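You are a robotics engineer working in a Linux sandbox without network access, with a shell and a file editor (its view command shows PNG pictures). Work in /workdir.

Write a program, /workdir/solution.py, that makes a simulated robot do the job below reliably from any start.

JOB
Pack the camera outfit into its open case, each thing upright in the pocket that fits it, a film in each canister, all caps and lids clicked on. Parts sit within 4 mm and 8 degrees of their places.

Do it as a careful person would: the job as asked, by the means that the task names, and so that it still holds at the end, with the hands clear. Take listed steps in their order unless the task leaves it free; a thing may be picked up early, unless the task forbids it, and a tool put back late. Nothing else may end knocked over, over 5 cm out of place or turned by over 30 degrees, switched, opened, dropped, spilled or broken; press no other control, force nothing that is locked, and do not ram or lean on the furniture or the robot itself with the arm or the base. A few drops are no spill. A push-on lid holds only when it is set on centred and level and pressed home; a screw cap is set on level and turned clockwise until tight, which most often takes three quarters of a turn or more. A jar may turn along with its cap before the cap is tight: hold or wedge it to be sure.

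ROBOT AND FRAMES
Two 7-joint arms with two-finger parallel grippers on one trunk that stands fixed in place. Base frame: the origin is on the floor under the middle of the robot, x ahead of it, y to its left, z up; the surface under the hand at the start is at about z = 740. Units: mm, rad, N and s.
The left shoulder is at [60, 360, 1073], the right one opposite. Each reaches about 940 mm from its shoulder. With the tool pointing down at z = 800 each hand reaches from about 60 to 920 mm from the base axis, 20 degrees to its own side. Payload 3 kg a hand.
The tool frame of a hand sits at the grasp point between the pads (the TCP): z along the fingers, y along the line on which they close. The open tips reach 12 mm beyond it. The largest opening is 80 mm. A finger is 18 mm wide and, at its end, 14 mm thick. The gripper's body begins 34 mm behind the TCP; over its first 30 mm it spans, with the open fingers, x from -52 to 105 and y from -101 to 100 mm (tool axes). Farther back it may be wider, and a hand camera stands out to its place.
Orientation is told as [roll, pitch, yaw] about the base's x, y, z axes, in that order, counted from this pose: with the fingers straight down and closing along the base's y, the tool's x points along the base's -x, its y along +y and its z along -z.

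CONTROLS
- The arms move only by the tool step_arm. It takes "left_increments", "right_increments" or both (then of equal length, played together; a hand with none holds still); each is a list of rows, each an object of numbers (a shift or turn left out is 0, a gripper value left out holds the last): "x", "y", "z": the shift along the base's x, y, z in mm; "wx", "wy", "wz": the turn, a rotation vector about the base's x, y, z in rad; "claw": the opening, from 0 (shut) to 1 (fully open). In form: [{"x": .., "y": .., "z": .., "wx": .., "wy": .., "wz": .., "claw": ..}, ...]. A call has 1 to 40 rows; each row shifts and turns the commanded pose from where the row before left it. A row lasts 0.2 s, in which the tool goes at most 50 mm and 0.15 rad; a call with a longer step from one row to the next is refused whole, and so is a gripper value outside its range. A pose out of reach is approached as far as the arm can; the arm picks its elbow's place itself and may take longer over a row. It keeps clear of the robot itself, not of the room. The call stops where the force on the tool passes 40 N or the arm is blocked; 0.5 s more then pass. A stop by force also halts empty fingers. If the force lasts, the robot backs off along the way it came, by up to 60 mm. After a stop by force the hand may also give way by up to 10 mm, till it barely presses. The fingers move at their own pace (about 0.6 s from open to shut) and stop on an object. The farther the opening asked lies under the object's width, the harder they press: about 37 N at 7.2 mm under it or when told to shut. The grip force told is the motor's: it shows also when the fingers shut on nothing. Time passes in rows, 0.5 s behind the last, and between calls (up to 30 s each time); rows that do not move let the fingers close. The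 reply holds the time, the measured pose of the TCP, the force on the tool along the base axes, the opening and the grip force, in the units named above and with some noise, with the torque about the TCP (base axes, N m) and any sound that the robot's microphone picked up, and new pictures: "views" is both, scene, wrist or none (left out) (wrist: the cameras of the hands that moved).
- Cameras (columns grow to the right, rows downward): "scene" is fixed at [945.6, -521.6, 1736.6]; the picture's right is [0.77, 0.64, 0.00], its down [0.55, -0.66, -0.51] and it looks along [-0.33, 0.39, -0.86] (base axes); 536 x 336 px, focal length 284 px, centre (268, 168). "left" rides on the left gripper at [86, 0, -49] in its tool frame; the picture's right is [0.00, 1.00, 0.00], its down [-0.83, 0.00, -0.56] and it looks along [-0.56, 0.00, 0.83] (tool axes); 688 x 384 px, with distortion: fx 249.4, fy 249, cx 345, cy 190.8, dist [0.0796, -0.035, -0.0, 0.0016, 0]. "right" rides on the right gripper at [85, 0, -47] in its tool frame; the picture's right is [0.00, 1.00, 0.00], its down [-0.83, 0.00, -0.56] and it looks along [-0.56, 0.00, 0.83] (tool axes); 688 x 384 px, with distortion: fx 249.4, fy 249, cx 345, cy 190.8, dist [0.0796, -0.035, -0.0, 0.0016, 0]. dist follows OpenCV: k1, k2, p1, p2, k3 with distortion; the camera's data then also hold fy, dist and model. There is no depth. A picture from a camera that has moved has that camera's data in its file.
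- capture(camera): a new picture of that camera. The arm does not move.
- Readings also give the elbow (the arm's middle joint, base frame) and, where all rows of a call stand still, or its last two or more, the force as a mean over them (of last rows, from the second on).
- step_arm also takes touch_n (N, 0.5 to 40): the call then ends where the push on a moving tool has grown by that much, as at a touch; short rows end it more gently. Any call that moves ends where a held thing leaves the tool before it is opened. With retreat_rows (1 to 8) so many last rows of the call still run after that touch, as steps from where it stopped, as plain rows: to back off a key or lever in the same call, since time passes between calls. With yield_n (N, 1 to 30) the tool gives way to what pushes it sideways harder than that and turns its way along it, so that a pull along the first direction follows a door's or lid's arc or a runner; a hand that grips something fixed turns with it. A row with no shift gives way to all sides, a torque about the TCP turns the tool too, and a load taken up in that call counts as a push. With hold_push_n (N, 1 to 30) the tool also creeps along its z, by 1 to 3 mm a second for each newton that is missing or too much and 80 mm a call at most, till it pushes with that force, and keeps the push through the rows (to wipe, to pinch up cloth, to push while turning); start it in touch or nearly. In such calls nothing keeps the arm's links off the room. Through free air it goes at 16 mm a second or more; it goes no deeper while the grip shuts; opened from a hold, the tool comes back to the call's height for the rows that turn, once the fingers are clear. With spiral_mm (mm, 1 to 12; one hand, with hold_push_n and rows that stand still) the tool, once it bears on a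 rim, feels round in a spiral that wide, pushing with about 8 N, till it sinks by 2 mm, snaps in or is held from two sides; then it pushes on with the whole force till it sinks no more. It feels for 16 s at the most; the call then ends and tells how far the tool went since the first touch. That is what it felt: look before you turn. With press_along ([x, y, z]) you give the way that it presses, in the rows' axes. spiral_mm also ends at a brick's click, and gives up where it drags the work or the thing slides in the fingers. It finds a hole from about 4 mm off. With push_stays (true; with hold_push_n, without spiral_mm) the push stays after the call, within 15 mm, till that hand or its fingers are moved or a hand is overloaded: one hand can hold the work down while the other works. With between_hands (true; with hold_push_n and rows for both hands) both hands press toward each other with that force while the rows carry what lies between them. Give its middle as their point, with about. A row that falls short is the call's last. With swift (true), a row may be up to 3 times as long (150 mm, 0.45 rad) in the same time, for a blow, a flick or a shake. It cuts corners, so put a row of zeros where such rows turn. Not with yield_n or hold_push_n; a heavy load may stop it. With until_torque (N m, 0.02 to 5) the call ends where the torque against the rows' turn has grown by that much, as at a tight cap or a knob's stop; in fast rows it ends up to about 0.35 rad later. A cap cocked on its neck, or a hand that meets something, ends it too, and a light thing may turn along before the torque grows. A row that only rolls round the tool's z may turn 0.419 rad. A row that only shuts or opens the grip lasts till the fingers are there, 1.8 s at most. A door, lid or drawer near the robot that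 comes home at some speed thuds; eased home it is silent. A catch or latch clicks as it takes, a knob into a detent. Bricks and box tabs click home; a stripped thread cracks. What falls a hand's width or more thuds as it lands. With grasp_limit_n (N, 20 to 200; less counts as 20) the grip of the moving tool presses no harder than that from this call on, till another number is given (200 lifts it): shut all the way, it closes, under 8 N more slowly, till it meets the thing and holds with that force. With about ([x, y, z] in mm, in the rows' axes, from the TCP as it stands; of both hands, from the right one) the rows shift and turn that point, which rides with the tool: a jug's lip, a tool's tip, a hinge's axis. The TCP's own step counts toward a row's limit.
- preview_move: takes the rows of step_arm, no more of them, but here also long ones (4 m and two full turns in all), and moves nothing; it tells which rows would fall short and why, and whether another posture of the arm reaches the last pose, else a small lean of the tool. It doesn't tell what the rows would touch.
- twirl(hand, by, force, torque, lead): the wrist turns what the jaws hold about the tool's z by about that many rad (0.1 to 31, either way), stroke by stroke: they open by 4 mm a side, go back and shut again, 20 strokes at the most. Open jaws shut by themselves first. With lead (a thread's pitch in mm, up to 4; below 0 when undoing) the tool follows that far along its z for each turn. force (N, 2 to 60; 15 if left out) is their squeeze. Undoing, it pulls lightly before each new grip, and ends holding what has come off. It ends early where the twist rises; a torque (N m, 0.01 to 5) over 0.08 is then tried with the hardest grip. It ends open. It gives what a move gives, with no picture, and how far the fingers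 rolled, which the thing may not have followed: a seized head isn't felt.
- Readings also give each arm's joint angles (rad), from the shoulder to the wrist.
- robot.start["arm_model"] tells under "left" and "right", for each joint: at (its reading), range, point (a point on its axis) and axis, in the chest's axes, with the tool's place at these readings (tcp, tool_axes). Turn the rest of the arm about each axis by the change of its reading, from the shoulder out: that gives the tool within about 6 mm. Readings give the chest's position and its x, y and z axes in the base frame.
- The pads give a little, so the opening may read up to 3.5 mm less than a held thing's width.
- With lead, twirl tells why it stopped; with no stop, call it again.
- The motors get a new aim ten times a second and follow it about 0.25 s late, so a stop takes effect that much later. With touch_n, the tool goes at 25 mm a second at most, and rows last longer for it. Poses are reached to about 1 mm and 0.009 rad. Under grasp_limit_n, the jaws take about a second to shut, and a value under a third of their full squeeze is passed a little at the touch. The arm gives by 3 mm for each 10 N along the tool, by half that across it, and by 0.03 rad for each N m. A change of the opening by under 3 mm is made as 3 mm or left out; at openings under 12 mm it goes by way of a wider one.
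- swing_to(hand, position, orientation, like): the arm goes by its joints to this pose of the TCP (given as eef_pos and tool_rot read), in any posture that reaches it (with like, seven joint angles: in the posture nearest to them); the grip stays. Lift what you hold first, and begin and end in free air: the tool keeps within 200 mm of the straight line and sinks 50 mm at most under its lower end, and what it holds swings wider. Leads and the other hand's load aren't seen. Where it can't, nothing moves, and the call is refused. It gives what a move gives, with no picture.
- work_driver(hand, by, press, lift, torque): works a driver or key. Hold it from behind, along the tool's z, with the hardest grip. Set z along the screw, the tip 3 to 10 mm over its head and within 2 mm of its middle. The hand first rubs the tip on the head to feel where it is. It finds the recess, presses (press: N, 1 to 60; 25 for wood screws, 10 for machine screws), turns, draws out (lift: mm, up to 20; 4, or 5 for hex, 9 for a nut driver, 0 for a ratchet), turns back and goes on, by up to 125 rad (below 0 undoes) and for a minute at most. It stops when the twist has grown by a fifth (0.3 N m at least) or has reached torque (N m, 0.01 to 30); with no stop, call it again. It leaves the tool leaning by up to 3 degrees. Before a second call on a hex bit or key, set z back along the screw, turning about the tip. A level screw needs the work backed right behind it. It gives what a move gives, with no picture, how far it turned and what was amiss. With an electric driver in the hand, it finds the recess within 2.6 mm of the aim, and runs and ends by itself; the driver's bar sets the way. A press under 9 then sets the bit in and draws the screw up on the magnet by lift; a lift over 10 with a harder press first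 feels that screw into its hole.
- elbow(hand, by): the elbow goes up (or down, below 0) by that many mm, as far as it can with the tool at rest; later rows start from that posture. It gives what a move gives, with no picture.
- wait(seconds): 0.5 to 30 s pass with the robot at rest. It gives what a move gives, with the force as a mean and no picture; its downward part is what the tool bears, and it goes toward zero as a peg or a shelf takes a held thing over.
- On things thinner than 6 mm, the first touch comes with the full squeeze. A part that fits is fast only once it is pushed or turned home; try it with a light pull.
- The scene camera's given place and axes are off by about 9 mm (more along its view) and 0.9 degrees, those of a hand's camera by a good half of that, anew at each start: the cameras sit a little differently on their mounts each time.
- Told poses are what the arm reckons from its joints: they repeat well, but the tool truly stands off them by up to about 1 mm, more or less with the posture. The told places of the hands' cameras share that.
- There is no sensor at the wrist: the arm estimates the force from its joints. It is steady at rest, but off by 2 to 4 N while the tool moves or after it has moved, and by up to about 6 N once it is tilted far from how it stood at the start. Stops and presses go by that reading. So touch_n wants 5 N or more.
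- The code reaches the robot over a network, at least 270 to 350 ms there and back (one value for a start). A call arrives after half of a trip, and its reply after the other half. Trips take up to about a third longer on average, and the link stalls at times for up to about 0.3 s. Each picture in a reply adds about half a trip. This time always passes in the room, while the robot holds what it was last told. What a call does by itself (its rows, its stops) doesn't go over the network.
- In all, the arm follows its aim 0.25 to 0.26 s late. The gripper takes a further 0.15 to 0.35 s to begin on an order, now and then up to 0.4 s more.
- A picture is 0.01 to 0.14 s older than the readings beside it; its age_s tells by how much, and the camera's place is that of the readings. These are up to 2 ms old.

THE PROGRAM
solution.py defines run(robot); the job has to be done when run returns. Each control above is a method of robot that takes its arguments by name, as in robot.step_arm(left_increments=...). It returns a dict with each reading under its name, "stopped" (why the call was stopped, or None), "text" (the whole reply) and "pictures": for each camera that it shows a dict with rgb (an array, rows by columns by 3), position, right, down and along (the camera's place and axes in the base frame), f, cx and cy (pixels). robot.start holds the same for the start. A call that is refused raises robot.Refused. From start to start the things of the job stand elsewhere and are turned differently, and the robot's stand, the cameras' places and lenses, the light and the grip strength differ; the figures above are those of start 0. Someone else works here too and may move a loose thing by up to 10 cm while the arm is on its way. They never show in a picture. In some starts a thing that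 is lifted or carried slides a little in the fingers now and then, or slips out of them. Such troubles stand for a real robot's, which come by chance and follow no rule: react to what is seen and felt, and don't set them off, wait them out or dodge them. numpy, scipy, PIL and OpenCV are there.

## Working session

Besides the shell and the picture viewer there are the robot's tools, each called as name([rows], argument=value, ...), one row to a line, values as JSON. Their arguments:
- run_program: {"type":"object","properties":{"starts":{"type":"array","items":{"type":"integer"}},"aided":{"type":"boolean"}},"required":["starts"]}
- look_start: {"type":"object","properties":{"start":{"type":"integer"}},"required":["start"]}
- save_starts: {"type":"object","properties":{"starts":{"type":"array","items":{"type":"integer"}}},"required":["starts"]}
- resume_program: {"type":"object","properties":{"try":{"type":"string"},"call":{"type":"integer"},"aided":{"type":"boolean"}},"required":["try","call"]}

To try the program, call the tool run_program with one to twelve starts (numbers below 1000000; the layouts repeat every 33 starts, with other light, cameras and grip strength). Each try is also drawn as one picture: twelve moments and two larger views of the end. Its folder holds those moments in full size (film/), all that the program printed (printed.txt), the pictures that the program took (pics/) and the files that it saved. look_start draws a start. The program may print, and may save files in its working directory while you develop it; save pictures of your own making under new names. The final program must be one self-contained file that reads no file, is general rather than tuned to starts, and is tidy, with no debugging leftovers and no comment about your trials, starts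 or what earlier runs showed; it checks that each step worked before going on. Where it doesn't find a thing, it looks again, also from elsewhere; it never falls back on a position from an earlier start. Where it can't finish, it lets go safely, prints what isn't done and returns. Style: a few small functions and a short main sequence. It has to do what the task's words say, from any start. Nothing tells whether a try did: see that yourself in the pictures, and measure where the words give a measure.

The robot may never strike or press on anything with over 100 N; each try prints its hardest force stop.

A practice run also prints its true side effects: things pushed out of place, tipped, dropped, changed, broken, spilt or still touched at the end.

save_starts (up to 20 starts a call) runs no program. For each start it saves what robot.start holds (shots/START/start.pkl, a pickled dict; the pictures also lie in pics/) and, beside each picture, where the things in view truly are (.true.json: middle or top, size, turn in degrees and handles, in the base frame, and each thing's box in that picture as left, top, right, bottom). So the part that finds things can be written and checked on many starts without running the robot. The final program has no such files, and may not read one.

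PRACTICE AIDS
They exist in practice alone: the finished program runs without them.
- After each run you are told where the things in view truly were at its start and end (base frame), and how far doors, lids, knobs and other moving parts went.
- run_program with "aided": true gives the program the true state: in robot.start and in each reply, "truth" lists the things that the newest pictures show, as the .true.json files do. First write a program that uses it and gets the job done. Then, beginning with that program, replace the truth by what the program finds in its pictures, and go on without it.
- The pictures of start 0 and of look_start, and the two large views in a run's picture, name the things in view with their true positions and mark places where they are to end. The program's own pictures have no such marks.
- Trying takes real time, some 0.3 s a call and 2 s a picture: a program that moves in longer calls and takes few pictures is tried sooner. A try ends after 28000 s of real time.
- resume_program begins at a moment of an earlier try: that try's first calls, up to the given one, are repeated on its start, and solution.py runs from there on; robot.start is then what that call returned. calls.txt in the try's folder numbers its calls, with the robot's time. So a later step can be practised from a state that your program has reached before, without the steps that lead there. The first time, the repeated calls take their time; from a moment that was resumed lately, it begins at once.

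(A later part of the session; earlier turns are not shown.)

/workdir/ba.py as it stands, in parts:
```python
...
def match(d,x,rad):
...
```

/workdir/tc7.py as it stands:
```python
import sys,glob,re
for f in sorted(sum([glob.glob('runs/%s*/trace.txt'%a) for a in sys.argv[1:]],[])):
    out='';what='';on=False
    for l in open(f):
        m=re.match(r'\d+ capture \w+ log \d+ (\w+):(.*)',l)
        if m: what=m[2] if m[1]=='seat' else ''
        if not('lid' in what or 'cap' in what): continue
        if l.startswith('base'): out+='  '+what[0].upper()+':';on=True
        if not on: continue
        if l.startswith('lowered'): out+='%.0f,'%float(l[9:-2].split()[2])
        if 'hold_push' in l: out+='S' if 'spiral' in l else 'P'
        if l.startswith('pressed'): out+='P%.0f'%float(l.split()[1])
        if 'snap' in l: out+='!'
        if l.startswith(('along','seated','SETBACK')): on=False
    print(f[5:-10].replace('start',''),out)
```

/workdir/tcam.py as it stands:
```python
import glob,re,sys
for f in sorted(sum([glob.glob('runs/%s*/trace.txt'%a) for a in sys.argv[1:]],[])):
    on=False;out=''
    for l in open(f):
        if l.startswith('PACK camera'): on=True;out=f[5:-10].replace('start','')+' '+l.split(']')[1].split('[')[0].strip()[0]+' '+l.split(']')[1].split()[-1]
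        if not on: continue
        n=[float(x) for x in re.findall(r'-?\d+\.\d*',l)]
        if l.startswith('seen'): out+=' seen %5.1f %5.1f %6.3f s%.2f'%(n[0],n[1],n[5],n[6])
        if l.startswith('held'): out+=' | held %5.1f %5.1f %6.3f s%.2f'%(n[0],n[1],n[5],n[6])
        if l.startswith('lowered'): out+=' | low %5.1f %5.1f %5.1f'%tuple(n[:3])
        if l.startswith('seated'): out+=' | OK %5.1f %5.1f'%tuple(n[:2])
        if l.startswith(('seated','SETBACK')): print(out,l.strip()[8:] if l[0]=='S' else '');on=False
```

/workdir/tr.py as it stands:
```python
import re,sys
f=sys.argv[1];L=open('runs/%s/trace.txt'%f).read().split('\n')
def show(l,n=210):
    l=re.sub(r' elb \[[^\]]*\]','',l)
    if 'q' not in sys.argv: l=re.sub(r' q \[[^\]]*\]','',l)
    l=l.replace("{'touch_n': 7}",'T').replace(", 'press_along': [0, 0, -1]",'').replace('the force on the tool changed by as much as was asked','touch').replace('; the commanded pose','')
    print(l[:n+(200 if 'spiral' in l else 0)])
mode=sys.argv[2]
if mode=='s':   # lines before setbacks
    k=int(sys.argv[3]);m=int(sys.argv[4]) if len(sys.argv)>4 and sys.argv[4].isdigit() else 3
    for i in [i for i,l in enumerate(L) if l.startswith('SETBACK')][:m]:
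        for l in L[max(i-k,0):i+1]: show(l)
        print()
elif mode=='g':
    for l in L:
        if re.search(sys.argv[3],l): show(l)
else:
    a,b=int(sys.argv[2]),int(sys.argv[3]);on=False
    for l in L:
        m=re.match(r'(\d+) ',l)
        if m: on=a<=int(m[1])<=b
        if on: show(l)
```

```bash
cd /workdir && cat > tslip.py <<'EOF'
import glob,re,sys,numpy as np
n=0;runs=0
for f in sorted(glob.glob('runs/0*/trace.txt')):
    if int(f[5:8])<int(sys.argv[1]): continue
    runs+=1;what=tag='';t0=0;p0=None;last=None
    for l in open(f):
        m=re.match(r'\d+ capture \w+ log \d+ (\w+):(.*)',l)
        if m: tag=m[1];what=m[2] or what
        m=re.match(r'\d+ ([\d.]+) [lr] \d+ .*?\[([-\d.]+), ([-\d.]+), ([-\d.]+)\] \[',l)
        if m:
            t,p=float(m[1]),np.array(m.groups()[1:],float)
            if 'claw' not in l: last=(p.round().tolist(),tag)
        if l.startswith('SETBACK') and 'slipped' in l: n+=1;print(f[5:-10].replace('start',''),what,*last)
print(n,runs)
EOF
python3 tslip.py 16
```

```text
016_42 short lens [755.0, 397.0, 824.0] hover
016_46 long lens [719.0, 482.0, 860.0] lifted
016_50 camera [700.0, 280.0, 844.0] lifted
016_50 long lens [698.0, 410.0, 848.0] hover
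018_7 medium lens [419.0, 468.0, 825.0] lifted
018_7 canister [589.0, -466.0, 825.0] lifted
019_19 short lens [404.0, 273.0, 822.0] hover
019_19 fallen flash unit [583.0, 548.0, 951.0] lifted
021_27 medium lens [720.0, 160.0, 828.0] lifted
021_27 medium lens [756.0, 180.0, 826.0] hover
021_27 camera [732.0, 242.0, 860.0] lifted
021_28 medium lens [792.0, 294.0, 844.0] lifted
021_28 long lens [696.0, 317.0, 855.0] lifted
021_28 camera [502.0, 294.0, 846.0] lifted
021_30 camera [617.0, 292.0, 868.0] lifted
021_71 film [542.0, -249.0, 848.0] lifted
022_103 canister lid [786.0, -204.0, 818.0] lifted
022_107 canister [765.0, -287.0, 827.0] hover
022_107 light meter [459.0, 357.0, 854.0] lifted
022_108 canister lid [422.0, -16.0, 765.0] lifted
022_114 film [707.0, -540.0, 825.0] lifted
022_114 canister [779.0, -516.0, 828.0] hover
022_114 fallen film [496.0, 263.0, 1056.0] look
022_114 film [740.0, -397.0, 834.0] lifted
022_30 medium lens [521.0, 382.0, 852.0] lifted
023_135 camera [756.0, 390.0, 820.0] lifted
023_143 flash unit [547.0, 627.0, 828.0] lifted
023_144 canister [710.0, -394.0, 800.0] lifted
023_145 camera [599.0, 346.0, 829.0] lifted
023_145 canister [722.0, -212.0, 865.0] lifted
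023_150 camera [666.0, 379.0, 830.0] lifted
024_108 film [660.0, -300.0, 797.0] lifted
024_108 long lens [718.0, 470.0, 918.0] lifted
024_108 camera [590.0, 402.0, 821.0] lifted
024_108 camera [590.0, 402.0, 862.0] lifted
024_144 canister [713.0, -393.0, 800.0] lifted
024_144 camera [651.0, 114.0, 865.0] seat
024_150 canister [730.0, -188.0, 826.0] hover
024_150 camera [664.0, 379.0, 831.0] lifted
024_150 flash unit [733.0, 390.0, 868.0] lifted
024_152 canister lid [522.0, 87.0, 834.0] seat
024_154 canister [710.0, -506.0, 798.0] lifted
024_155 camera [578.0, 404.0, 823.0] lifted
025_157 light meter [746.0, 216.0, 843.0] lifted
025_157 film [682.0, -323.0, 827.0] lifted
025_157 flash unit [803.0, 284.0, 830.0] lifted
025_157 fallen film [492.0, 577.0, 976.0] look
025_157 fallen light meter [490.0, 591.0, 1030.0] lifted
025_157 fallen light meter [516.0, 478.0, 945.0] lifted
025_157 camera [379.0, 157.0, 831.0] lifted
025_158 canister lid [490.0, -253.0, 795.0] lifted
025_158 flash unit [877.0, 289.0, 856.0] lifted
025_161 canister [950.0, -307.0, 816.0] hover
025_161 canister [471.0, -183.0, 844.0] lifted
025_163 short lens [529.0, 554.0, 822.0] hover
025_163 upturned large lens cap [620.0, -345.0, 889.0] lifted
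025_164 canister lid [720.0, -312.0, 872.0] lifted
025_164 upturned canister lid [524.0, -426.0, 947.0] lifted
025_164 upturned canister lid [493.0, -455.0, 1021.0] lifted
026_164 short lens [782.0, 370.0, 796.0] lifted
026_164 long lens [541.0, 293.0, 878.0] lifted
026_168 canister [530.0, -466.0, 826.0] lifted
026_168 canister [810.0, -331.0, 842.0] lifted
026_174 camera [606.0, 468.0, 841.0] lifted
026_176 flash unit [575.0, 448.0, 872.0] lifted
027_178 canister lid [613.0, -167.0, 851.0] lifted
027_178 upturned canister lid [493.0, -426.0, 1016.0] lifted
027_178 camera [712.0, 342.0, 836.0] hover
027_179 long lens [781.0, 274.0, 853.0] lifted
027_179 short lens [644.0, 289.0, 822.0] hover
027_180 canister lid [492.0, -467.0, 796.0] lifted
027_180 film [692.0, -464.0, 856.0] lifted
027_180 small lens cap [592.0, -295.0, 850.0] lifted
027_186 light meter [842.0, 222.0, 830.0] lifted
74 96
```

run_program(starts=[187,188,189,190,191,192,193,194,195,180], aided=true)

```text
start 187: the program ran to its end; ended at 1341 s after 671 calls; force stops 0; side effects: none; picture: runs/028_start187/film.png
truly, at the start (base frame, mm): film camera middle [658.0, 333.0, 783.0], turned -97.0 degrees; light meter middle [654.0, 222.0, 776.0], turned -148.0 degrees; flash unit middle [721.0, 323.0, 781.0], turned 2.0 degrees; short lens middle [532.0, 339.0, 762.0], turned -97.0 degrees; medium lens middle [822.0, 188.0, 770.0], turned -32.0 degrees; long lens middle [479.0, 221.0, 784.0], turned -21.0 degrees; film canister middle [712.0, -505.0, 766.0], turned 88.0 degrees; film roll middle [730.0, -236.0, 763.0], turned -103.0 degrees; film canister middle [904.0, -214.0, 766.0], turned 55.0 degrees; film roll middle [553.0, -233.0, 763.0], turned 113.0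 degrees; film canister middle [472.0, -355.0, 766.0], turned 28.0 degrees; film roll middle [777.0, -297.0, 763.0], turned 43.0 degrees; small lens cap middle [348.0, -462.0, 746.0], turned 112.0 degrees; medium lens cap middle [593.0, -471.0, 746.0], turned 124.0 degrees; large lens cap middle [792.0, -551.0, 746.0], turned 26.0 degrees; canister lid middle [444.0, -102.0, 745.0], turned 97.0 degrees
truly, at the end (base frame, mm): film camera middle [702.0, 73.0, 795.0], turned -90.0 degrees; light meter middle [609.0, 125.0, 788.0], turned -90.0 degrees; flash unit middle [609.0, 65.0, 793.0], turned 90.0 degrees; short lens middle [609.0, -150.0, 774.0], turned -155.0 degrees; medium lens middle [701.0, -140.0, 782.0], turned 40.0 degrees; long lens middle [701.0, -52.0, 796.0], turned -21.0 degrees; film canister middle [608.0, -98.0, 778.0], turned 157.0 degrees; film canister middle [610.0, -48.0, 778.0], turned 12.0 degrees; film canister middle [609.0, 4.0, 778.0], turned 43.0 degrees; small lens cap middle [609.0, -150.0, 794.0], turned 169.0 degrees; medium lens cap middle [701.0, -140.0, 810.0], turned 150.0 degrees; large lens cap middle [701.0, -52.0, 838.0], turned 60.0 degrees; canister lid middle [610.0, -48.0, 804.0], turned 93.0 degrees; canister lid middle [609.0, 4.0, 804.0], turned 102.0 degrees; canister lid middle [608.0, -98.0, 804.0], turned -25.0 degrees
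setback: the canister lid did not go home
all packed

start 188: the program ran to its end; ended at 1116 s after 595 calls; force stops 0; side effects: none; picture: runs/028_start188/film.png
truly, at the start (base frame, mm): film camera middle [607.0, 442.0, 783.0], turned -139.0 degrees; light meter middle [771.0, 362.0, 776.0], turned -20.0 degrees; flash unit middle [611.0, 639.0, 781.0], turned 172.0 degrees; short lens middle [452.0, 219.0, 762.0], turned 159.0 degrees; medium lens middle [479.0, 447.0, 770.0], turned 114.0 degrees; long lens middle [770.0, 593.0, 784.0], turned -49.0 degrees; film canister middle [823.0, -58.0, 766.0], turned 128.0 degrees; film roll middle [463.0, -189.0, 763.0], turned 171.0 degrees; film canister middle [791.0, -166.0, 766.0], turned -50.0 degrees; film roll middle [712.0, -374.0, 763.0], turned -124.0 degrees; film canister middle [405.0, -310.0, 766.0], turned -12.0 degrees; film roll middle [717.0, -146.0, 763.0], turned 18.0 degrees; small lens cap middle [516.0, -275.0, 746.0], turned -150.0 degrees; medium lens cap middle [676.0, -289.0, 746.0], turned -74.0 degrees; large lens cap middle [466.0, -45.0, 746.0], turned 133.0 degrees; canister lid middle [861.0, -133.0, 745.0], turned -136.0 degrees
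truly, at the end (base frame, mm): film camera middle [699.0, 224.0, 795.0], turned -90.0 degrees; light meter middle [606.0, 275.0, 788.0], turned -90.0 degrees; flash unit middle [606.0, 216.0, 793.0], turned 90.0 degrees; short lens middle [606.0, 0.0, 774.0], turned 148.0 degrees; medium lens middle [698.0, 11.0, 782.0], turned 81.0 degrees; long lens middle [697.0, 101.0, 796.0], turned -83.0 degrees; film canister middle [605.0, 54.0, 778.0], turned -74.0 degrees; film canister middle [607.0, 104.0, 778.0], turned -25.0 degrees; film canister middle [606.0, 155.0, 778.0], turned 40.0 degrees; small lens cap middle [606.0, 0.0, 794.0], turned -128.0 degrees; medium lens cap middle [698.0, 11.0, 810.0], turned -71.0 degrees; large lens cap middle [697.0, 101.0, 838.0], turned 109.0 degrees; canister lid middle [606.0, 155.0, 804.0], turned -114.0 degrees; canister lid middle [605.0, 54.0, 804.0], turned 52.0 degrees; canister lid middle [607.0, 104.0, 804.0], turned 54.0 degrees
all packed

start 189: the program ran to its end; ended at 1079 s after 579 calls; force stops 0; side effects: none; picture: runs/028_start189/film.png
truly, at the start (base frame, mm): film camera middle [614.0, 243.0, 783.0], turned -8.0 degrees; light meter middle [627.0, 435.0, 776.0], turned 15.0 degrees; flash unit middle [787.0, 376.0, 781.0], turned 129.0 degrees; short lens middle [385.0, 187.0, 762.0], turned -33.0 degrees; medium lens middle [705.0, 405.0, 770.0], turned 174.0 degrees; long lens middle [610.0, 348.0, 784.0], turned 120.0 degrees; film canister middle [951.0, -397.0, 766.0], turned 170.0 degrees; film roll middle [559.0, -430.0, 763.0], turned 128.0 degrees; film canister middle [634.0, -397.0, 766.0], turned -160.0 degrees; film roll middle [888.0, -189.0,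 763.0], turned 170.0 degrees; film canister middle [536.0, -343.0, 766.0], turned 20.0 degrees; film roll middle [447.0, -456.0, 763.0], turned -29.0 degrees; small lens cap middle [784.0, -324.0, 746.0], turned -164.0 degrees; medium lens cap middle [618.0, -312.0, 746.0], turned -78.0 degrees; large lens cap middle [461.0, -359.0, 746.0], turned -103.0 degrees; canister lid middle [445.0, -147.0, 745.0], turned 166.0 degrees
truly, at the end (base frame, mm): film camera middle [701.0, 74.0, 795.0], turned -90.0 degrees; light meter middle [609.0, 126.0, 788.0], turned -90.0 degrees; flash unit middle [609.0, 66.0, 793.0], turned 90.0 degrees; short lens middle [608.0, -151.0, 774.0], turned -33.0 degrees; medium lens middle [700.0, -140.0, 782.0], turned 124.0 degrees; long lens middle [700.0, -51.0, 796.0], turned 97.0 degrees; film canister middle [608.0, 3.0, 778.0], turned 126.0 degrees; film canister middle [609.0, -96.0, 778.0], turned -125.0 degrees; film canister middle [608.0, -46.0, 778.0], turned 43.0 degrees; small lens cap middle [608.0, -151.0, 794.0], turned -141.0 degrees; medium lens cap middle [700.0, -140.0, 810.0], turned -81.0 degrees; large lens cap middle [700.0, -51.0, 838.0], turned -94.0 degrees; canister lid middle [608.0, 3.0, 804.0], turned 162.0 degrees; canister lid middle [609.0, -96.0, 804.0], turned -85.0 degrees; canister lid middle [608.0, -46.0, 804.0], turned 161.0 degrees
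setback: the long lens is not where it was
all packed

start 190: the program ran to its end; ended at 1096 s after 570 calls; force stops 0; side effects: none; picture: runs/028_start190/film.png
truly, at the start (base frame, mm): film camera middle [373.0, 162.0, 783.0], turned -42.0 degrees; light meter middle [745.0, 217.0, 776.0], turned 122.0 degrees; flash unit middle [804.0, 283.0, 781.0], turned -176.0 degrees; short lens middle [441.0, 32.0, 762.0], turned -56.0 degrees; medium lens middle [807.0, 504.0, 770.0], turned 147.0 degrees; long lens middle [619.0, 353.0, 784.0], turned 16.0 degrees; film canister middle [790.0, -232.0, 766.0], turned 160.0 degrees; film roll middle [893.0, -239.0, 763.0], turned -71.0 degrees; film canister middle [739.0, -380.0, 766.0], turned -44.0 degrees; film roll middle [683.0, -259.0, 763.0], turned 3.0 degrees; film canister middle [398.0, -416.0, 766.0], turned 72.0 degrees; film roll middle [553.0, -255.0, 763.0], turned -21.0 degrees; small lens cap middle [936.0, -327.0, 746.0], turned -105.0 degrees; medium lens cap middle [455.0, -285.0, 746.0], turned -135.0 degrees; large lens cap middle [576.0, -392.0, 746.0], turned 142.0 degrees; canister lid middle [612.0, -254.0, 745.0], turned 117.0 degrees
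truly, at the end (base frame, mm): film camera middle [702.0, 74.0, 795.0], turned -90.0 degrees; light meter middle [610.0, 125.0, 788.0], turned 90.0 degrees; flash unit middle [610.0, 65.0, 793.0], turned -90.0 degrees; short lens middle [608.0, -151.0, 774.0], turned -45.0 degrees; medium lens middle [701.0, -139.0, 782.0], turned 90.0 degrees; long lens middle [702.0, -51.0, 796.0], turned 4.0 degrees; film canister middle [609.0, 4.0, 778.0], turned 171.0 degrees; film canister middle [609.0, -97.0, 778.0], turned -15.0 degrees; film canister middle [610.0, -47.0, 778.0], turned 106.0 degrees; small lens cap middle [608.0, -151.0, 794.0], turned 26.0 degrees; medium lens cap middle [701.0, -139.0, 810.0], turned -135.0 degrees; large lens cap middle [702.0, -51.0, 838.0], turned 165.0 degrees; canister lid middle [609.0, 4.0, 804.0], turned 106.0 degrees; canister lid middle [610.0, -47.0, 804.0], turned 24.0 degrees; canister lid middle [609.0, -97.0, 804.0], turned -60.0 degrees
all packed

start 191: the program ran to its end; ended at 1187 s after 618 calls; force stops 2, the hardest at 40 N; side effects: none; picture: runs/028_start191/film.png
truly, at the start (base frame, mm): film camera middle [641.0, 346.0, 783.0], turned -175.0 degrees; light meter middle [589.0, 538.0, 776.0], turned -89.0 degrees; flash unit middle [886.0, 276.0, 781.0], turned 73.0 degrees; short lens middle [609.0, 419.0, 762.0], turned 78.0 degrees; medium lens middle [526.0, 323.0, 770.0], turned 86.0 degrees; long lens middle [404.0, 79.0, 784.0], turned -165.0 degrees; film canister middle [836.0, -165.0, 766.0], turned 138.0 degrees; film roll middle [422.0, -307.0, 763.0], turned 102.0 degrees; film canister middle [859.0, -253.0, 766.0], turned 161.0 degrees; film roll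 middle [571.0, -222.0, 763.0], turned 166.0 degrees; film canister middle [694.0, -210.0, 766.0], turned -121.0 degrees; film roll middle [758.0, -208.0, 763.0], turned -79.0 degrees; small lens cap middle [868.0, -329.0, 746.0], turned -155.0 degrees; medium lens cap middle [455.0, -176.0, 746.0], turned -75.0 degrees; large lens cap middle [586.0, -435.0, 746.0], turned 33.0 degrees; canister lid middle [463.0, -58.0, 745.0], turned 59.0 degrees
truly, at the end (base frame, mm): film camera middle [698.0, 174.0, 795.0], turned -90.0 degrees; light meter middle [605.0, 226.0, 788.0], turned -89.0 degrees; flash unit middle [605.0, 166.0, 793.0], turned -90.0 degrees; short lens middle [604.0, -50.0, 774.0], turned 67.0 degrees; medium lens middle [696.0, -39.0, 782.0], turned 75.0 degrees; long lens middle [698.0, 50.0, 796.0], turned -142.0 degrees; film canister middle [605.0, 54.0, 778.0], turned 113.0 degrees; film canister middle [606.0, 4.0, 778.0], turned -107.0 degrees; small lens cap middle [604.0, -50.0, 794.0], turned 136.0 degrees; medium lens cap middle [696.0, -39.0, 810.0], turned -74.0 degrees; large lens cap middle [698.0, 50.0, 838.0], turned 57.0 degrees; canister lid middle [605.0, 54.0, 804.0], turned 81.0 degrees; canister lid middle [604.0, 103.0, 804.0], turned -161.0 degrees; canister lid middle [606.0, 4.0, 804.0], turned 127.0 degrees
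setback: the film is not where it was
setback: the canister lid did not go home
all packed

start 192: the program ran to its end; ended at 1154 s after 603 calls; force stops 0; side effects: none; picture: runs/028_start192/film.png
truly, at the start (base frame, mm): film camera middle [769.0, 397.0, 783.0], turned 130.0 degrees; light meter middle [450.0, 66.0, 776.0], turned 148.0 degrees; flash unit middle [882.0, 181.0, 781.0], turned 113.0 degrees; short lens middle [546.0, 178.0, 762.0], turned -20.0 degrees; medium lens middle [640.0, 113.0, 770.0], turned 20.0 degrees; long lens middle [672.0, 236.0, 784.0], turned -27.0 degrees; film canister middle [471.0, -342.0, 766.0], turned -150.0 degrees; film roll middle [659.0, -547.0, 763.0], turned 145.0 degrees; film canister middle [836.0, -463.0, 766.0], turned 37.0 degrees; film roll middle [557.0, -561.0, 763.0], turned -84.0 degrees; film canister middle [873.0, -562.0, 766.0], turned -170.0 degrees; film roll middle [549.0, -352.0, 763.0], turned 123.0 degrees; small lens cap middle [602.0, -413.0, 746.0], turned 5.0 degrees; medium lens cap middle [393.0, -448.0, 746.0], turned -129.0 degrees; large lens cap middle [833.0, -320.0, 746.0], turned -41.0 degrees; canister lid middle [845.0, -203.0, 745.0], turned 146.0 degrees
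truly, at the end (base frame, mm): film camera middle [697.0, -25.0, 795.0], turned -90.0 degrees; light meter middle [605.0, 25.0, 788.0], turned 90.0 degrees; flash unit middle [605.0, -33.0, 793.0], turned -90.0 degrees; short lens middle [603.0, -249.0, 774.0], turned 158.0 degrees; medium lens middle [695.0, -238.0, 782.0], turned -96.0 degrees; long lens middle [696.0, -149.0, 796.0], turned -142.0 degrees; film canister middle [604.0, -146.0, 778.0], turned -139.0 degrees; film canister middle [604.0, -196.0, 778.0], turned 63.0 degrees; film canister middle [603.0, -96.0, 778.0], turned 128.0 degrees; small lens cap middle [603.0, -249.0, 794.0], turned 40.0 degrees; medium lens cap middle [695.0, -238.0, 810.0], turned 161.0 degrees; large lens cap middle [696.0, -149.0, 838.0], turned -30.0 degrees; canister lid middle [603.0, -96.0, 804.0], turned -101.0 degrees; canister lid middle [604.0, -146.0, 804.0], turned -92.0 degrees; canister lid middle [604.0, -196.0, 804.0], turned 27.0 degrees
all packed

start 193: the program ran to its end; ended at 1256 s after 637 calls; force stops 0; side effects: none; picture: runs/028_start193/film.png
truly, at the start (base frame, mm): film camera middle [468.0, 380.0, 783.0], turned -94.0 degrees; light meter middle [605.0, 120.0, 776.0], turned 84.0 degrees; flash unit middle [587.0, 171.0, 781.0], turned -95.0 degrees; short lens middle [549.0, 287.0, 762.0], turned 8.0 degrees; medium lens middle [834.0, 362.0, 770.0], turned 1.0 degrees; long lens middle [757.0, 153.0, 784.0], turned -35.0 degrees; film canister middle [442.0, -455.0, 766.0], turned -119.0 degrees; film roll middle [439.0, -212.0, 763.0], turned -150.0 degrees; film canister middle [922.0, -238.0, 766.0], turned -111.0 degrees; film roll middle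 [584.0, -418.0, 763.0], turned -35.0 degrees; film canister middle [524.0, -638.0, 766.0], turned 43.0 degrees; film roll middle [880.0, -360.0, 763.0], turned -101.0 degrees; small lens cap middle [626.0, -516.0, 746.0], turned 24.0 degrees; medium lens cap middle [773.0, -638.0, 746.0], turned 1.0 degrees; large lens cap middle [414.0, -277.0, 746.0], turned -5.0 degrees; canister lid middle [856.0, -558.0, 745.0], turned -29.0 degrees
truly, at the end (base frame, mm): film camera middle [699.0, -28.0, 795.0], turned -90.0 degrees; light meter middle [609.0, 24.0, 788.0], turned 91.0 degrees; flash unit middle [608.0, -36.0, 793.0], turned -90.0 degrees; short lens middle [608.0, -252.0, 774.0], turned 150.0 degrees; medium lens middle [700.0, -241.0, 782.0], turned -136.0 degrees; long lens middle [700.0, -151.0, 796.0], turned -150.0 degrees; film canister middle [609.0, -148.0, 778.0], turned -82.0 degrees; film canister middle [609.0, -97.0, 778.0], turned 161.0 degrees; film canister middle [608.0, -197.0, 778.0], turned 90.0 degrees; small lens cap middle [608.0, -252.0, 794.0], turned 70.0 degrees; medium lens cap middle [700.0, -241.0, 810.0], turned 24.0 degrees; large lens cap middle [700.0, -151.0, 838.0], turned -5.0 degrees; canister lid middle [609.0, -97.0, 804.0], turned -110.0 degrees; canister lid middle [608.0, -197.0, 804.0], turned -110.0 degrees; canister lid middle [609.0, -148.0, 804.0], turned -99.0 degrees
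setback: the film is not where it was
all packed

start 194: the program ran to its end; ended at 1249 s after 672 calls; force stops 0; side effects: none; picture: runs/028_start194/film.png
truly, at the start (base frame, mm): film camera middle [606.0, 300.0, 783.0], turned -79.0 degrees; light meter middle [509.0, 224.0, 776.0], turned -154.0 degrees; flash unit middle [488.0, 427.0, 781.0], turned 17.0 degrees; short lens middle [696.0, 249.0, 762.0], turned 144.0 degrees; medium lens middle [730.0, 413.0, 770.0], turned -161.0 degrees; long lens middle [834.0, 302.0, 784.0], turned -121.0 degrees; film canister middle [442.0, -233.0, 766.0], turned 89.0 degrees; film roll middle [583.0, -254.0, 763.0], turned -126.0 degrees; film canister middle [636.0, -376.0, 766.0], turned -2.0 degrees; film roll middle [933.0, -219.0, 763.0], turned 97.0 degrees; film canister middle [956.0, -308.0, 766.0], turned -119.0 degrees; film roll middle [657.0, -449.0, 763.0], turned 56.0 degrees; small lens cap middle [333.0, -169.0, 746.0], turned 33.0 degrees; medium lens cap middle [816.0, -237.0, 746.0], turned 83.0 degrees; large lens cap middle [430.0, 51.0, 746.0], turned -29.0 degrees; canister lid middle [437.0, -89.0, 745.0], turned 138.0 degrees
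truly, at the end (base frame, mm): film camera middle [697.0, 72.0, 795.0], turned -90.0 degrees; light meter middle [606.0, 125.0, 788.0], turned -90.0 degrees; flash unit middle [606.0, 65.0, 793.0], turned 90.0 degrees; short lens middle [606.0, -152.0, 774.0], turned 125.0 degrees; medium lens middle [698.0, -141.0, 782.0], turned 153.0 degrees; long lens middle [699.0, -51.0, 796.0], turned -136.0 degrees; film canister middle [606.0, 3.0, 778.0], turned 93.0 degrees; film canister middle [607.0, -97.0, 778.0], turned 40.0 degrees; film canister middle [607.0, -47.0, 778.0], turned -180.0 degrees; small lens cap middle [606.0, -152.0, 794.0], turned 56.0 degrees; medium lens cap middle [698.0, -141.0, 810.0], turned 60.0 degrees; large lens cap middle [699.0, -51.0, 838.0], turned -9.0 degrees; canister lid middle [606.0, 3.0, 804.0], turned 120.0 degrees; canister lid middle [607.0, -47.0, 804.0], turned 90.0 degrees; canister lid middle [607.0, -97.0, 804.0], turned -88.0 degrees
setback: the light meter slipped
setback: the short lens slipped
setback: the camera did not go home
all packed

start 195: the program ran to its end; ended at 1168 s after 631 calls; force stops 1, the hardest at 40 N; side effects: none; picture: runs/028_start195/film.png
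truly, at the start (base frame, mm): film camera middle [725.0, 371.0, 783.0], turned 77.0 degrees; light meter middle [426.0, 288.0, 776.0], turned -92.0 degrees; flash unit middle [668.0, 501.0, 781.0], turned 128.0 degrees; short lens middle [624.0, 386.0, 762.0], turned -49.0 degrees; medium lens middle [491.0, 470.0, 770.0], turned 95.0 degrees; long lens middle [916.0, 266.0, 784.0], turned -24.0 degrees; film canister middle [758.0, -279.0, 766.0], turned 150.0 degrees; film roll middle [636.0, -324.0, 763.0], turned -97.0 degrees; film canister middle [792.0, -206.0, 766.0], turned 148.0 degrees; film roll middle [736.0, -469.0, 763.0], turned 75.0 degrees; film canister middle [702.0, -133.0, 766.0], turned 82.0 degrees; film roll middle [652.0, -235.0, 763.0], turned 88.0 degrees; small lens cap middle [758.0, -374.0, 746.0], turned 135.0 degrees; medium lens cap middle [588.0, -164.0, 746.0], turned 20.0 degrees; large lens cap middle [451.0, -343.0, 746.0], turned -170.0 degrees; canister lid middle [440.0, -146.0, 745.0], turned 124.0 degrees
truly, at the end (base frame, mm): film camera middle [700.0, 170.0, 795.0], turned -90.0 degrees; light meter middle [608.0, 223.0, 788.0], turned -90.0 degrees; flash unit middle [607.0, 164.0, 793.0], turned 90.0 degrees; short lens middle [605.0, -53.0, 774.0], turned -62.0 degrees; medium lens middle [698.0, -41.0, 782.0], turned 56.0 degrees; long lens middle [699.0, 47.0, 796.0], turned 44.0 degrees; film canister middle [607.0, 1.0, 778.0], turned 165.0 degrees; small lens cap middle [605.0, -53.0, 794.0], turned 169.0 degrees; medium lens cap middle [698.0, -41.0, 810.0], turned 8.0 degrees; large lens cap middle [699.0, 47.0, 838.0], turned -159.0 degrees; canister lid middle [607.0, 50.0, 804.0], turned 112.0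 degrees; canister lid middle [607.0, 1.0, 804.0], turned 40.0 degrees; canister lid middle [607.0, 102.0, 804.0], turned -137.0 degrees
setback: the canister lid slipped
setback: the canister lid slipped
all packed

start 180: the program ran to its end; ended at 1480 s after 747 calls; force stops 0; side effects: none; picture: runs/028_start180/film.png
truly, at the start (base frame, mm): film camera middle [677.0, 305.0, 783.0], turned 57.0 degrees; light meter middle [892.0, 60.0, 776.0], turned -67.0 degrees; flash unit middle [562.0, 229.0, 781.0], turned -180.0 degrees; short lens middle [452.0, 306.0, 762.0], turned -76.0 degrees; medium lens middle [410.0, 207.0, 770.0], turned -3.0 degrees; long lens middle [828.0, 366.0, 784.0], turned 42.0 degrees; film canister middle [783.0, -251.0, 766.0], turned 49.0 degrees; film roll middle [655.0, -487.0, 763.0], turned 170.0 degrees; film canister middle [952.0, -311.0, 766.0], turned -31.0 degrees; film roll middle [907.0, -127.0, 763.0], turned 51.0 degrees; film canister middle [701.0, -359.0, 766.0], turned -61.0 degrees; film roll middle [878.0, -178.0, 763.0], turned 146.0 degrees; small lens cap middle [573.0, -499.0, 746.0], turned 46.0 degrees; medium lens cap middle [465.0, -219.0, 746.0], turned -145.0 degrees; large lens cap middle [424.0, -383.0, 746.0], turned 6.0 degrees; canister lid middle [693.0, -282.0, 745.0], turned -3.0 degrees
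truly, at the end (base frame, mm): film camera middle [698.0, 73.0, 795.0], turned -90.0 degrees; light meter middle [607.0, 125.0, 788.0], turned -91.0 degrees; flash unit middle [607.0, 65.0, 793.0], turned -90.0 degrees; short lens middle [604.0, -152.0, 774.0], turned -99.0 degrees; medium lens middle [698.0, -140.0, 782.0], turned -141.0 degrees; long lens middle [697.0, -51.0, 796.0], turned 20.0 degrees; film canister middle [605.0, 3.0, 778.0], turned 63.0 degrees; film canister middle [605.0, -98.0, 778.0], turned -96.0 degrees; film canister middle [604.0, -48.0, 778.0], turned -38.0 degrees; small lens cap middle [604.0, -152.0, 794.0], turned 92.0 degrees; medium lens cap middle [698.0, -140.0, 810.0], turned -156.0 degrees; large lens cap middle [697.0, -51.0, 838.0], turned 30.0 degrees; canister lid middle [605.0, 3.0, 804.0], turned 5.0 degrees; canister lid middle [605.0, -98.0, 804.0], turned 7.0 degrees; canister lid middle [604.0, -48.0, 804.0], turned -45.0 degrees
setback: the canister slipped
all packed
```

```bash
cd /workdir && cp -r src src_v6; python3 tc7.py 028; python3 tcam.py 028; python3 tr.py 028_start187 s 14 1 | cut -c1-250; python3 tr.py 028_start191 s 14 2 | tail -16 | cut -c1-250; grep -h "hardest" runs/028_start19[15]/trace.txt | awk '!s[$NF $(NF-1) $(NF-5)]++' | sed 's/ q \[[^]]*\] elb \[[^]]*\]//' | cut -c1-260
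```

```text
028_180   C:4,P-9!  C:1,!P-5  C:1,!P-3  S:2,!P-2  M:7,!P0  L:2,!P0
028_187   C:6,P5S!P-2  C:7,P5SP0  C:7,P4S!P-2  C:6,!P1  S:2,!P1  M:8,!P1  L:3,!P1
028_188   C:2,!P0  C:5,!P-2  C:6,P-4S!P-11  S:6,!P-0  M:2,!P-2  L:2,!P-0
028_189   C:6,!P0  C:6,!P0  C:6,P3S!P-1  S:2,!P-0  M:2,!P0  L:1,!P-0
028_190   C:5,!P-0  C:6,P4S!P-2  C:1,!P0  S:1,!P-0  M:7,!P0  L:2,!P0
028_191   C:1,!P-2  C:1,!P-4  C:5,P3SP-0  C:5,P-0S!P-5  S:1,!P-2  M:1,!P-1  L:1,!P0
028_192   C:1,!P-0  C:5,!P-6  C:0,!P-4  S:1,!P-1  M:1,!P-0  L:1,!P-0
028_193   C:1,!P-1  C:6,P2S!P-2  C:6,P3S!P-2  S:7,!P-0  M:7,!P0  L:1,!P-0
028_194   C:0,!P-2  C:4,P-0S!P-3  C:4,!P-3  S:0,!P-1  M:6,!P-1  L:6,!P-0
028_195   C:1,!P-0  C:1,!P-1  C:5,!P-0  S:1,!P-0  M:1,!P-0  L:1,!P-1
028_180 l 3.14 seen   0.1  -0.8  0.004 s0.70 | held  -0.1  -0.6  0.000 s0.55 | low   0.1   0.2   0.1 | OK   0.1   0.2 
028_187 l 3.14 seen   0.2   0.4  0.003 s0.70 | held  -0.4  -0.3 -0.000 s0.57 | low  -0.1  -0.0   0.6 | OK  -0.1  -0.0 
028_188 l 3.14 seen   0.0   0.1  0.000 s0.68 | held   0.8  -0.5 -0.000 s0.59 | low   0.0   0.1   0.4 | OK   0.0   0.1 
028_189 l 3.14 seen   0.7  -0.6  0.007 s0.69 | held  -0.6  -0.3 -0.000 s0.58 | low   0.6   0.4   1.1 | OK   0.6   0.4 
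028_190 l 3.14 seen   0.1   0.5 -0.001 s0.66 | held  -1.0  -0.2 -0.000 s0.62 | low   0.1   0.2  -0.2 | OK   0.1   0.2 
028_191 l 3.14 seen  -0.2  -0.3 -0.000 s0.55 | held  -0.0  -0.2  0.000 s0.53 | low   0.5  -0.3  -0.2 | OK   0.5  -0.3 
028_192 l 3.14 seen   0.1   0.1 -0.003 s0.62 | held  -0.5   0.4  0.000 s0.70 | low   0.3   0.4  -0.3 | OK   0.3   0.4 
028_193 l 3.14 seen  -0.3  -0.5  0.000 s0.56 | held   0.9  -0.3 -0.000 s0.57 | low  -0.3  -0.1  -0.1 | OK  -0.3  -0.1 
028_194 l 3.14 seen  -0.2  -0.1 -0.006 s0.47 | held   0.0  -0.1 -0.000 s0.67 | low   0.6  -0.3  30.0 the camera did not go home
028_194 l 3.14 seen  -0.3   0.3  0.001 s0.48 | held  -0.8   0.2 -0.000 s0.62 | low   0.1  -0.7  26.5 | OK  -2.0  -1.0 
028_195 l 3.14 seen  -0.3   0.5 -0.001 s0.49 | held   0.9  -0.5 -0.000 s0.66 | low   0.3   0.1   0.4 | OK   0.3   0.1 
352 724.0 r 14   [608.7, -48.5, 897.9] [-0.005, -0.002, 0.997] F [0.3, -1.1, -0.1] w 37.5  
353 capture right log 92 seat:canister lid
354 726.1 r 3   [608.0, -47.9, 853.3] [-0.002, 0.0, 0.997] F [2.0, -1.3, 1.1] w 37.5  
355 capture right log 93 seat:canister lid
base [0.08 1.5  0.   0.   0.   0.  ] 113 121
356 728.5 r 4   [607.8, -46.6, 827.2] [-0.002, 0.0, 0.997] F [1.1, 1.2, 0.8] w 37.5  
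357 729.6 r 1   [608.8, -45.7, 826.5] [-0.002, 0.0, 0.995] F [1.6, -0.1, 0.8] w 37.5  
358 731.4 r 5 T  [609.0, -45.4, 819.4] [-0.002, 0.0, 0.997] F [1.6, -1.0, 1.1] w 37.5 stopped in row 5 (right hand): touch now l 
lowered [ 0.351  0.52   6.571 -0.002  0.    -0.001]
359 735.1 r 18 {'touch_n': 27}  [610.8, -43.6, 817.4] [-0.012, -0.01, 0.999] F [1.0, -0.6, 3.8] w 37.8 stopped in row 14 (right hand): touch now  
pressed 4.6
360 752.3 r 12 {'hold_push_n': 10, 'spiral_mm': 3}  [611.1, -44.8, 815.8] [-0.014, -0.024, 1.026] F [0.8, 5.2, 7.8] w 37.5  ['the right tool went since the first touch: [-0.2, -1.2, -1.3]']
361 756.0 r 15 {'touch_n': 27}  [612.8, -42.7, 812.9] [-0.017, -0.026, 1.005] F [0.0, 0.6, 4.1] w 37.5 stopped in row 14 (right hand): touch now  
pressed 0.1
SETBACK the canister lid did not go home

366 capture right log 102 seat:canister lid
base [ 0.07 -0.76  0.    0.    0.    0.  ] 102 110
367 701.0 r 4   [607.1, 104.6, 826.7] [-0.002, 0.004, 1.192] F [0.2, 1.1, -1.6] w 37.6  
368 702.1 r 1   [604.8, 106.1, 826.7] [0.003, -0.002, 1.192] F [0.6, 1.4, -0.7] w 37.6  
369 703.1 r 1   [605.1, 104.1, 826.4] [0.005, -0.002, 1.192] F [1.2, 1.0, -0.3] w 37.6  
370 704.2 r 1   [604.4, 105.1, 825.3] [-0.001, 0.004, 1.192] F [1.3, -0.1, -0.2] w 37.6  
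371 705.3 r 1   [605.2, 105.8, 825.1] [-0.001, 0.004, 1.192] F [0.9, -0.2, -0.3] w 37.6  
372 707.0 r 4 T  [605.4, 106.2, 818.9] [-0.005, 0.0, 1.192] F [0.2, 1.2, 0.2] w 37.6 stopped in row 4 (right hand): touch now l 
lowered [ 0.486  0.877  5.443 -0.005  0.    -0.001]
373 711.1 r 17 {'touch_n': 27}  [607.7, 109.8, 816.8] [-0.014, -0.017, 1.194] F [1.0, -0.3, 2.9] w 37.6 stopped in row 16 (right hand): touch now  
pressed 3.3
374 728.3 r 12 {'hold_push_n': 10, 'spiral_mm': 3}  [607.4, 110.9, 815.7] [-0.016, -0.016, 1.176] F [2.1, -1.4, 6.9] w 37.6  ['the right tool went since the first touch: [-0.9, 1.2, -0.4]']
375 731.9 r 15 {'touch_n': 27}  [609.5, 113.0, 813.2] [-0.022, -0.028, 1.185] F [0.5, -1.8, 2.9] w 37.6 stopped in row 14 (right hand): touch now  
pressed -0.3
SETBACK the canister lid did not go home
```

```bash
cd /workdir && python3 tn.py 028 | cut -c1-260 | head -40; tail -qn1 runs/028*/trace.txt | cut -c1-80
```

```text
seen share 249 0.02 028_191:54 film; 0.03 028_189:33 long lens; 0.03 028_193:48 film; 0.38 028_188:35 camera; 0.42 028_194:147 large lens cap; 0.44 028_187:140 large lens cap; 0.47 028_193:32 light meter; 0.47 028_194:152 camera; 0.48 028_194:157 camera; 0.49 
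seen shift 249 6.7 028_191:54 film; 2.5 028_193:48 film; 2.3 028_195:111 canister lid; 2.1 028_195:100 canister lid; 1.9 028_188:41 large lens cap
held share 245 0.12 028_180:76 light meter; 0.35 028_194:148 large lens cap; 0.36 028_194:78 canister lid; 0.36 028_194:93 canister lid; 0.37 028_187:37 canister lid
held shift 245 2.4 028_194:34 light meter; 2.2 028_192:101 short lens; 2.2 028_195:71 canister lid; 2.0 028_187:116 short lens; 2.0 028_187:34 light meter
stands share 61 0.41 028_194:49 camera; 0.48 028_194:156 camera; 0.51 028_188:37 camera; 0.53 028_195:55 long lens; 0.54 028_194:59 film
stands shift 61 4.9 028_188:43 large lens cap; 3.7 028_180:67 medium lens cap; 2.7 028_190:102 small lens cap; 2.7 028_195:34 medium lens cap; 2.5 028_187:94 canister lid
track share 135 0.91 028_189:141 camera; 0.92 028_194:155 camera; 0.93 028_194:160 camera; 0.93 028_195:93 canister; 0.95 028_192:116 medium lens
track visible 135 26 028_188:143 light meter; 53 028_190:111 medium lens; 53 028_191:112 short lens; 55 028_180:181 light meter; 55 028_187:161 light meter
track shift 135 4.7 028_192:54 ; 3.6 028_192:44 ; 2.9 028_191:41 ; 2.8 028_191:48 ; 2.8 028_195:59 
swing 1 0 028_180:77 light meter
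seated z 120 1.2 028_187:128 medium lens; 1.1 028_187:68 canister; 1.1 028_189:141 camera; 1.0 028_189:131 long lens; 0.9 028_187:103 canister
base share 92 0.64 028_188:128 large lens cap; 0.64 028_194:130 small lens cap; 0.67 028_193:144 large lens cap; 0.68 028_187:143 large lens cap; 0.68 028_191:127 medium lens cap
base visible 92 61 028_180:146 small lens cap; 61 028_194:150 large lens cap; 62 028_187:123 small lens cap; 63 028_191:117 small lens cap; 63 028_192:108 small lens cap
base shift 92 2.1 028_180:166 large lens cap; 1.8 028_187:78 canister lid; 1.6 028_187:98 canister lid; 1.5 028_187:93 canister lid; 1.5 028_192:93 film
spiral 18 0 028_187:78 canister lid; 0 028_187:93 canister lid; 0 028_187:98 canister lid; 0 028_188:98 canister lid; 0 028_189:106 canister lid; 0 028_190:78 canister lid; 0 028_191:102 canister lid; 0 028_191:107 canister lid; 0 028_191:152 light meter; 0 02
real 1776.373509645462 cpu 118.366650284 MB 254
real 1674.677012205124 cpu 108.062430791 MB 254
real 1355.869083404541 cpu 88.11270715 MB 248
real 1333.1552774906158 cpu 95.866401706 MB 254
real 1336.120353460312 cpu 87.042767755 MB 253
real 1500.6306321620941 cpu 102.734309021 MB 248
real 1435.3351271152496 cpu 100.660529238 MB 250
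real 1548.691585302353 cpu 93.74171911 MB 249
real 1582.8179087638855 cpu 104.119206138 MB 254
real 1381.770340681076 cpu 103.024158633 MB 248
```

```bash
cd /workdir && cat > tlid.py <<'EOF'
import glob,re,sys,numpy as np
rows=[]
for f in sorted(sum([glob.glob('runs/%s*/trace.txt'%a) for a in sys.argv[2:]],[])):
    on=False
    for l in open(f):
        if l.startswith('PACK'): on=bool(re.match('PACK '+sys.argv[1],l));r=[]
        if not on: continue
        n=[float(x) for x in re.findall(r'-?\d+\.\d*',l)]
        m=re.match(r'\d+ capture \w+ log (\d+) lifted',l)
        if m: log=m[1]
        if l.startswith('held'): r=[n[0],n[1],n[6]]
        if l.startswith('base'): r+=n[:2]
        m=re.match(r'\d+ [\d.]+ ([lr]) \d+ .*?\] \[([-\d.]+), ([-\d.]+), ([-\d.]+)\] F',l)
        if m: yaw=float(m[4]);h=m[1]
        if l.startswith('lowered'):
            c,s=np.cos(yaw),np.sin(yaw);R=np.array([[c,s],[-s,c]])
            print(f[5:-10].replace('start',''),log,h,'yaw %5.2f held %5.1f %5.1f s%.2f base %5.1f %5.1f  miss %5.1f %5.1f z %4.1f'%(yaw,*r[:3],*R@r[3:5],*R@n[:2],n[2]));on=False
EOF
python3 tlid.py "canister lid" 027 028 | sort -k16 -n
```

```text
027_177 61 r yaw  1.00 held   0.7   0.4 s0.73 base  -0.8  -0.1  miss   0.6  -0.5 z  1.6
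027_177 76 r yaw  1.00 held   0.2   0.5 s0.72 base  -0.4   0.1  miss  -0.1   0.3 z  4.8
027_177 91 r yaw  1.19 held   0.2   0.3 s0.69 base  -0.3   0.7  miss  -0.3  -0.3 z  5.2
027_178 106 r yaw  1.20 held   0.5  -0.0 s0.58 base   0.8  -0.6  miss   0.7   0.3 z  6.8
027_178 121 r yaw  1.19 held   1.2   0.3 s0.63 base   0.5  -0.9  miss   0.7  -0.2 z  6.7
027_178 74 r yaw  1.00 held  -0.1  -0.4 s0.67 base  -0.9   1.0  miss   0.8  -0.0 z  6.8
027_178 89 r yaw  1.20 held   1.0   0.0 s0.58 base   0.2  -1.2  miss   0.9  -0.4 z  6.7
027_179 101 r yaw  1.00 held   0.6  -0.5 s0.69 base  -1.1   0.2  miss   0.0  -0.4 z 10.4
027_179 116 r yaw  1.20 held   0.2  -0.3 s0.38 base   0.4   0.2  miss  -0.1   0.3 z  4.7
027_179 86 r yaw  1.00 held   1.5  -0.3 s0.74 base  -0.2   0.1  miss   0.2  -0.7 z 10.4
027_180 122 r yaw  1.01 held  -0.2   0.4 s0.70 base  -0.7  -0.7  miss  -0.0  -0.2 z  5.6
027_180 138 r yaw  1.00 held  -1.0  -0.0 s0.36 base   0.3  -0.3  miss  -0.2   0.4 z  4.4
027_180 153 r yaw  1.00 held  -0.5  -0.2 s0.50 base  -0.9   0.8  miss   0.4   0.2 z  3.7
027_181 108 r yaw  1.18 held   0.2   0.0 s0.72 base   0.5  -0.5  miss   0.2   0.3 z  0.8
027_181 123 r yaw  1.18 held  -0.5   0.1 s0.49 base  -0.9   0.3  miss   0.8   0.1 z  4.8
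027_181 93 r yaw  1.18 held   2.4   0.2 s0.70 base  -0.2  -0.3  miss   0.1  -0.7 z  5.5
027_182 67 r yaw  1.01 held   1.5   0.5 s0.71 base   0.6  -1.0  miss   0.6  -1.0 z  5.6
027_182 82 r yaw  1.01 held  -0.0   0.5 s0.71 base  -0.7   0.2  miss  -0.2  -0.0 z  1.3
027_182 97 r yaw  1.00 held   0.6   0.4 s0.38 base   0.1  -1.0  miss   0.0  -0.9 z  0.9
027_183 43 r yaw  1.00 held  -1.7  -0.1 s0.42 base  -0.2   1.4  miss   0.8  -0.3 z  3.8
027_183 61 r yaw  1.20 held  -0.0   0.0 s0.72 base  -0.8  -0.6  miss   0.1  -1.0 z  4.4
027_183 76 r yaw  1.20 held   0.7   0.4 s0.71 base   0.0  -0.9  miss  -0.1  -0.6 z  4.3
027_184 60 r yaw  1.20 held  -0.9   0.3 s0.72 base   0.1  -0.3  miss   0.4   0.2 z  1.5
027_184 75 r yaw  1.20 held   0.5   0.1 s0.68 base  -1.5  -0.3  miss   0.1  -0.7 z  6.1
027_184 90 r yaw  1.19 held  -0.3   0.2 s0.73 base  -0.3   1.1  miss   0.4  -0.7 z  1.1
027_185 74 r yaw  1.00 held   1.0  -0.2 s0.72 base   0.2  -0.2  miss   0.9  -0.5 z  3.5
027_185 89 r yaw  1.00 held   0.2  -0.5 s0.67 base   0.2   0.1  miss   0.9  -0.5 z  0.8
027_186 105 r yaw  0.80 held   0.0  -0.3 s0.72 base  -0.3  -1.2  miss   0.5  -0.2 z  1.4
027_186 120 r yaw  0.79 held  -0.6   0.1 s0.50 base   1.1  -0.1  miss   1.1  -0.2 z  3.4
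027_186 135 r yaw  0.99 held   1.1  -0.1 s0.69 base   0.0  -1.2  miss   0.6  -0.4 z  4.9
028_180 108 r yaw  1.00 held   0.5   0.2 s0.72 base  -1.4  -0.4  miss   0.8  -0.5 z  1.2
028_180 134 r yaw  0.99 held  -0.6   0.1 s0.69 base   0.5   0.0  miss   0.3  -0.3 z  1.3
028_180 93 r yaw  1.00 held  -0.0   0.6 s0.68 base  -0.4  -0.8  miss   1.2  -1.0 z  4.2
028_187 111 r yaw  0.99 held   0.6   0.2 s0.57 base  -0.7   0.2  miss   0.4  -0.2 z  6.3
028_187 76 r yaw  0.99 held   1.5   0.3 s0.65 base  -1.6   0.8  miss  -0.4  -0.5 z  6.0
028_187 91 r yaw  1.00 held  -0.1   0.3 s0.61 base   1.3   0.7  miss   0.6  -0.0 z  6.6
028_187 96 r yaw  1.00 held  -0.0  -0.1 s0.68 base  -1.3  -0.9  miss   0.0  -0.5 z  6.6
028_188 66 l yaw -1.00 held  -0.2   0.3 s0.73 base  -0.4  -0.9  miss   0.4   0.6 z  1.8
028_188 81 r yaw  1.19 held   0.4   0.3 s0.68 base  -0.1   0.9  miss   0.7   0.0 z  5.3
028_188 96 r yaw  1.20 held  -0.1   0.1 s0.66 base   0.1   0.5  miss   0.9  -0.6 z  6.1
028_189 104 r yaw  0.99 held   1.9   0.4 s0.69 base  -0.2   0.8  miss   0.3  -0.2 z  6.3
028_189 71 r yaw  1.00 held   0.4   0.4 s0.71 base   0.4  -0.1  miss  -0.2  -0.2 z  6.3
028_189 86 r yaw  1.00 held  -0.0   0.5 s0.71 base   0.6   0.8  miss   0.2  -0.1 z  6.2
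028_190 61 r yaw  1.00 held   0.5   0.3 s0.72 base   0.8  -0.7  miss   0.5  -0.3 z  4.7
028_190 76 r yaw  1.00 held   0.3   0.1 s0.72 base   0.5   0.2  miss   0.7  -1.0 z  6.0
028_190 91 r yaw  1.00 held  -0.5   0.3 s0.57 base  -0.8   0.7  miss   0.6  -0.7 z  1.2
028_191 100 r yaw  1.19 held   1.7  -0.2 s0.69 base  -0.7  -0.3  miss   1.0  -0.1 z  5.4
028_191 105 l yaw -1.00 held  -0.6  -0.3 s0.60 base  -0.2   0.6  miss  -0.1   0.7 z  5.4
028_191 70 r yaw  1.00 held   0.5  -0.3 s0.69 base   0.7  -0.4  miss   0.6  -0.4 z  1.1
028_191 85 r yaw  1.20 held  -0.0  -0.1 s0.42 base  -1.3   0.1  miss   0.8  -0.5 z  0.8
028_192 66 r yaw  0.79 held  -0.8  -0.2 s0.64 base  -0.3   0.3  miss   0.1  -0.5 z  1.2
028_192 81 r yaw  0.80 held   0.3  -0.1 s0.64 base  -0.8  -0.4  miss   0.1  -0.4 z  5.3
028_192 96 r yaw  1.00 held   0.6  -0.1 s0.72 base  -1.0   0.8  miss   0.0  -0.6 z  0.5
028_193 109 r yaw  0.99 held  -0.9   0.0 s0.44 base  -0.2   0.4  miss  -0.3  -0.3 z  6.0
028_193 79 r yaw  0.80 held  -0.1  -0.0 s0.66 base   0.4   0.0  miss   0.2  -0.1 z  1.1
028_193 94 r yaw  0.80 held   0.4  -0.1 s0.61 base   0.5   0.5  miss   0.6  -0.7 z  5.7
028_194 108 r yaw  1.00 held   0.1   0.4 s0.39 base  -0.4   0.4  miss  -0.2   0.1 z  4.2
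028_194 78 r yaw  1.00 held   0.1   0.0 s0.36 base   1.2   0.3  miss   0.3  -0.4 z  0.1
028_194 93 r yaw  1.00 held   0.5   0.1 s0.36 base  -0.9   0.3  miss   0.8  -0.2 z  3.9
028_195 115 r yaw  1.21 held   1.3   0.6 s0.72 base  -0.5  -0.3  miss   0.1  -0.9 z  4.6
028_195 71 r yaw  1.00 held   2.2   0.4 s0.73 base  -0.7  -1.3  miss   0.1   0.3 z  1.0
028_195 86 r yaw  1.20 held   0.6   0.2 s0.71 base  -1.2  -0.3  miss   0.9   0.1 z  1.1
```

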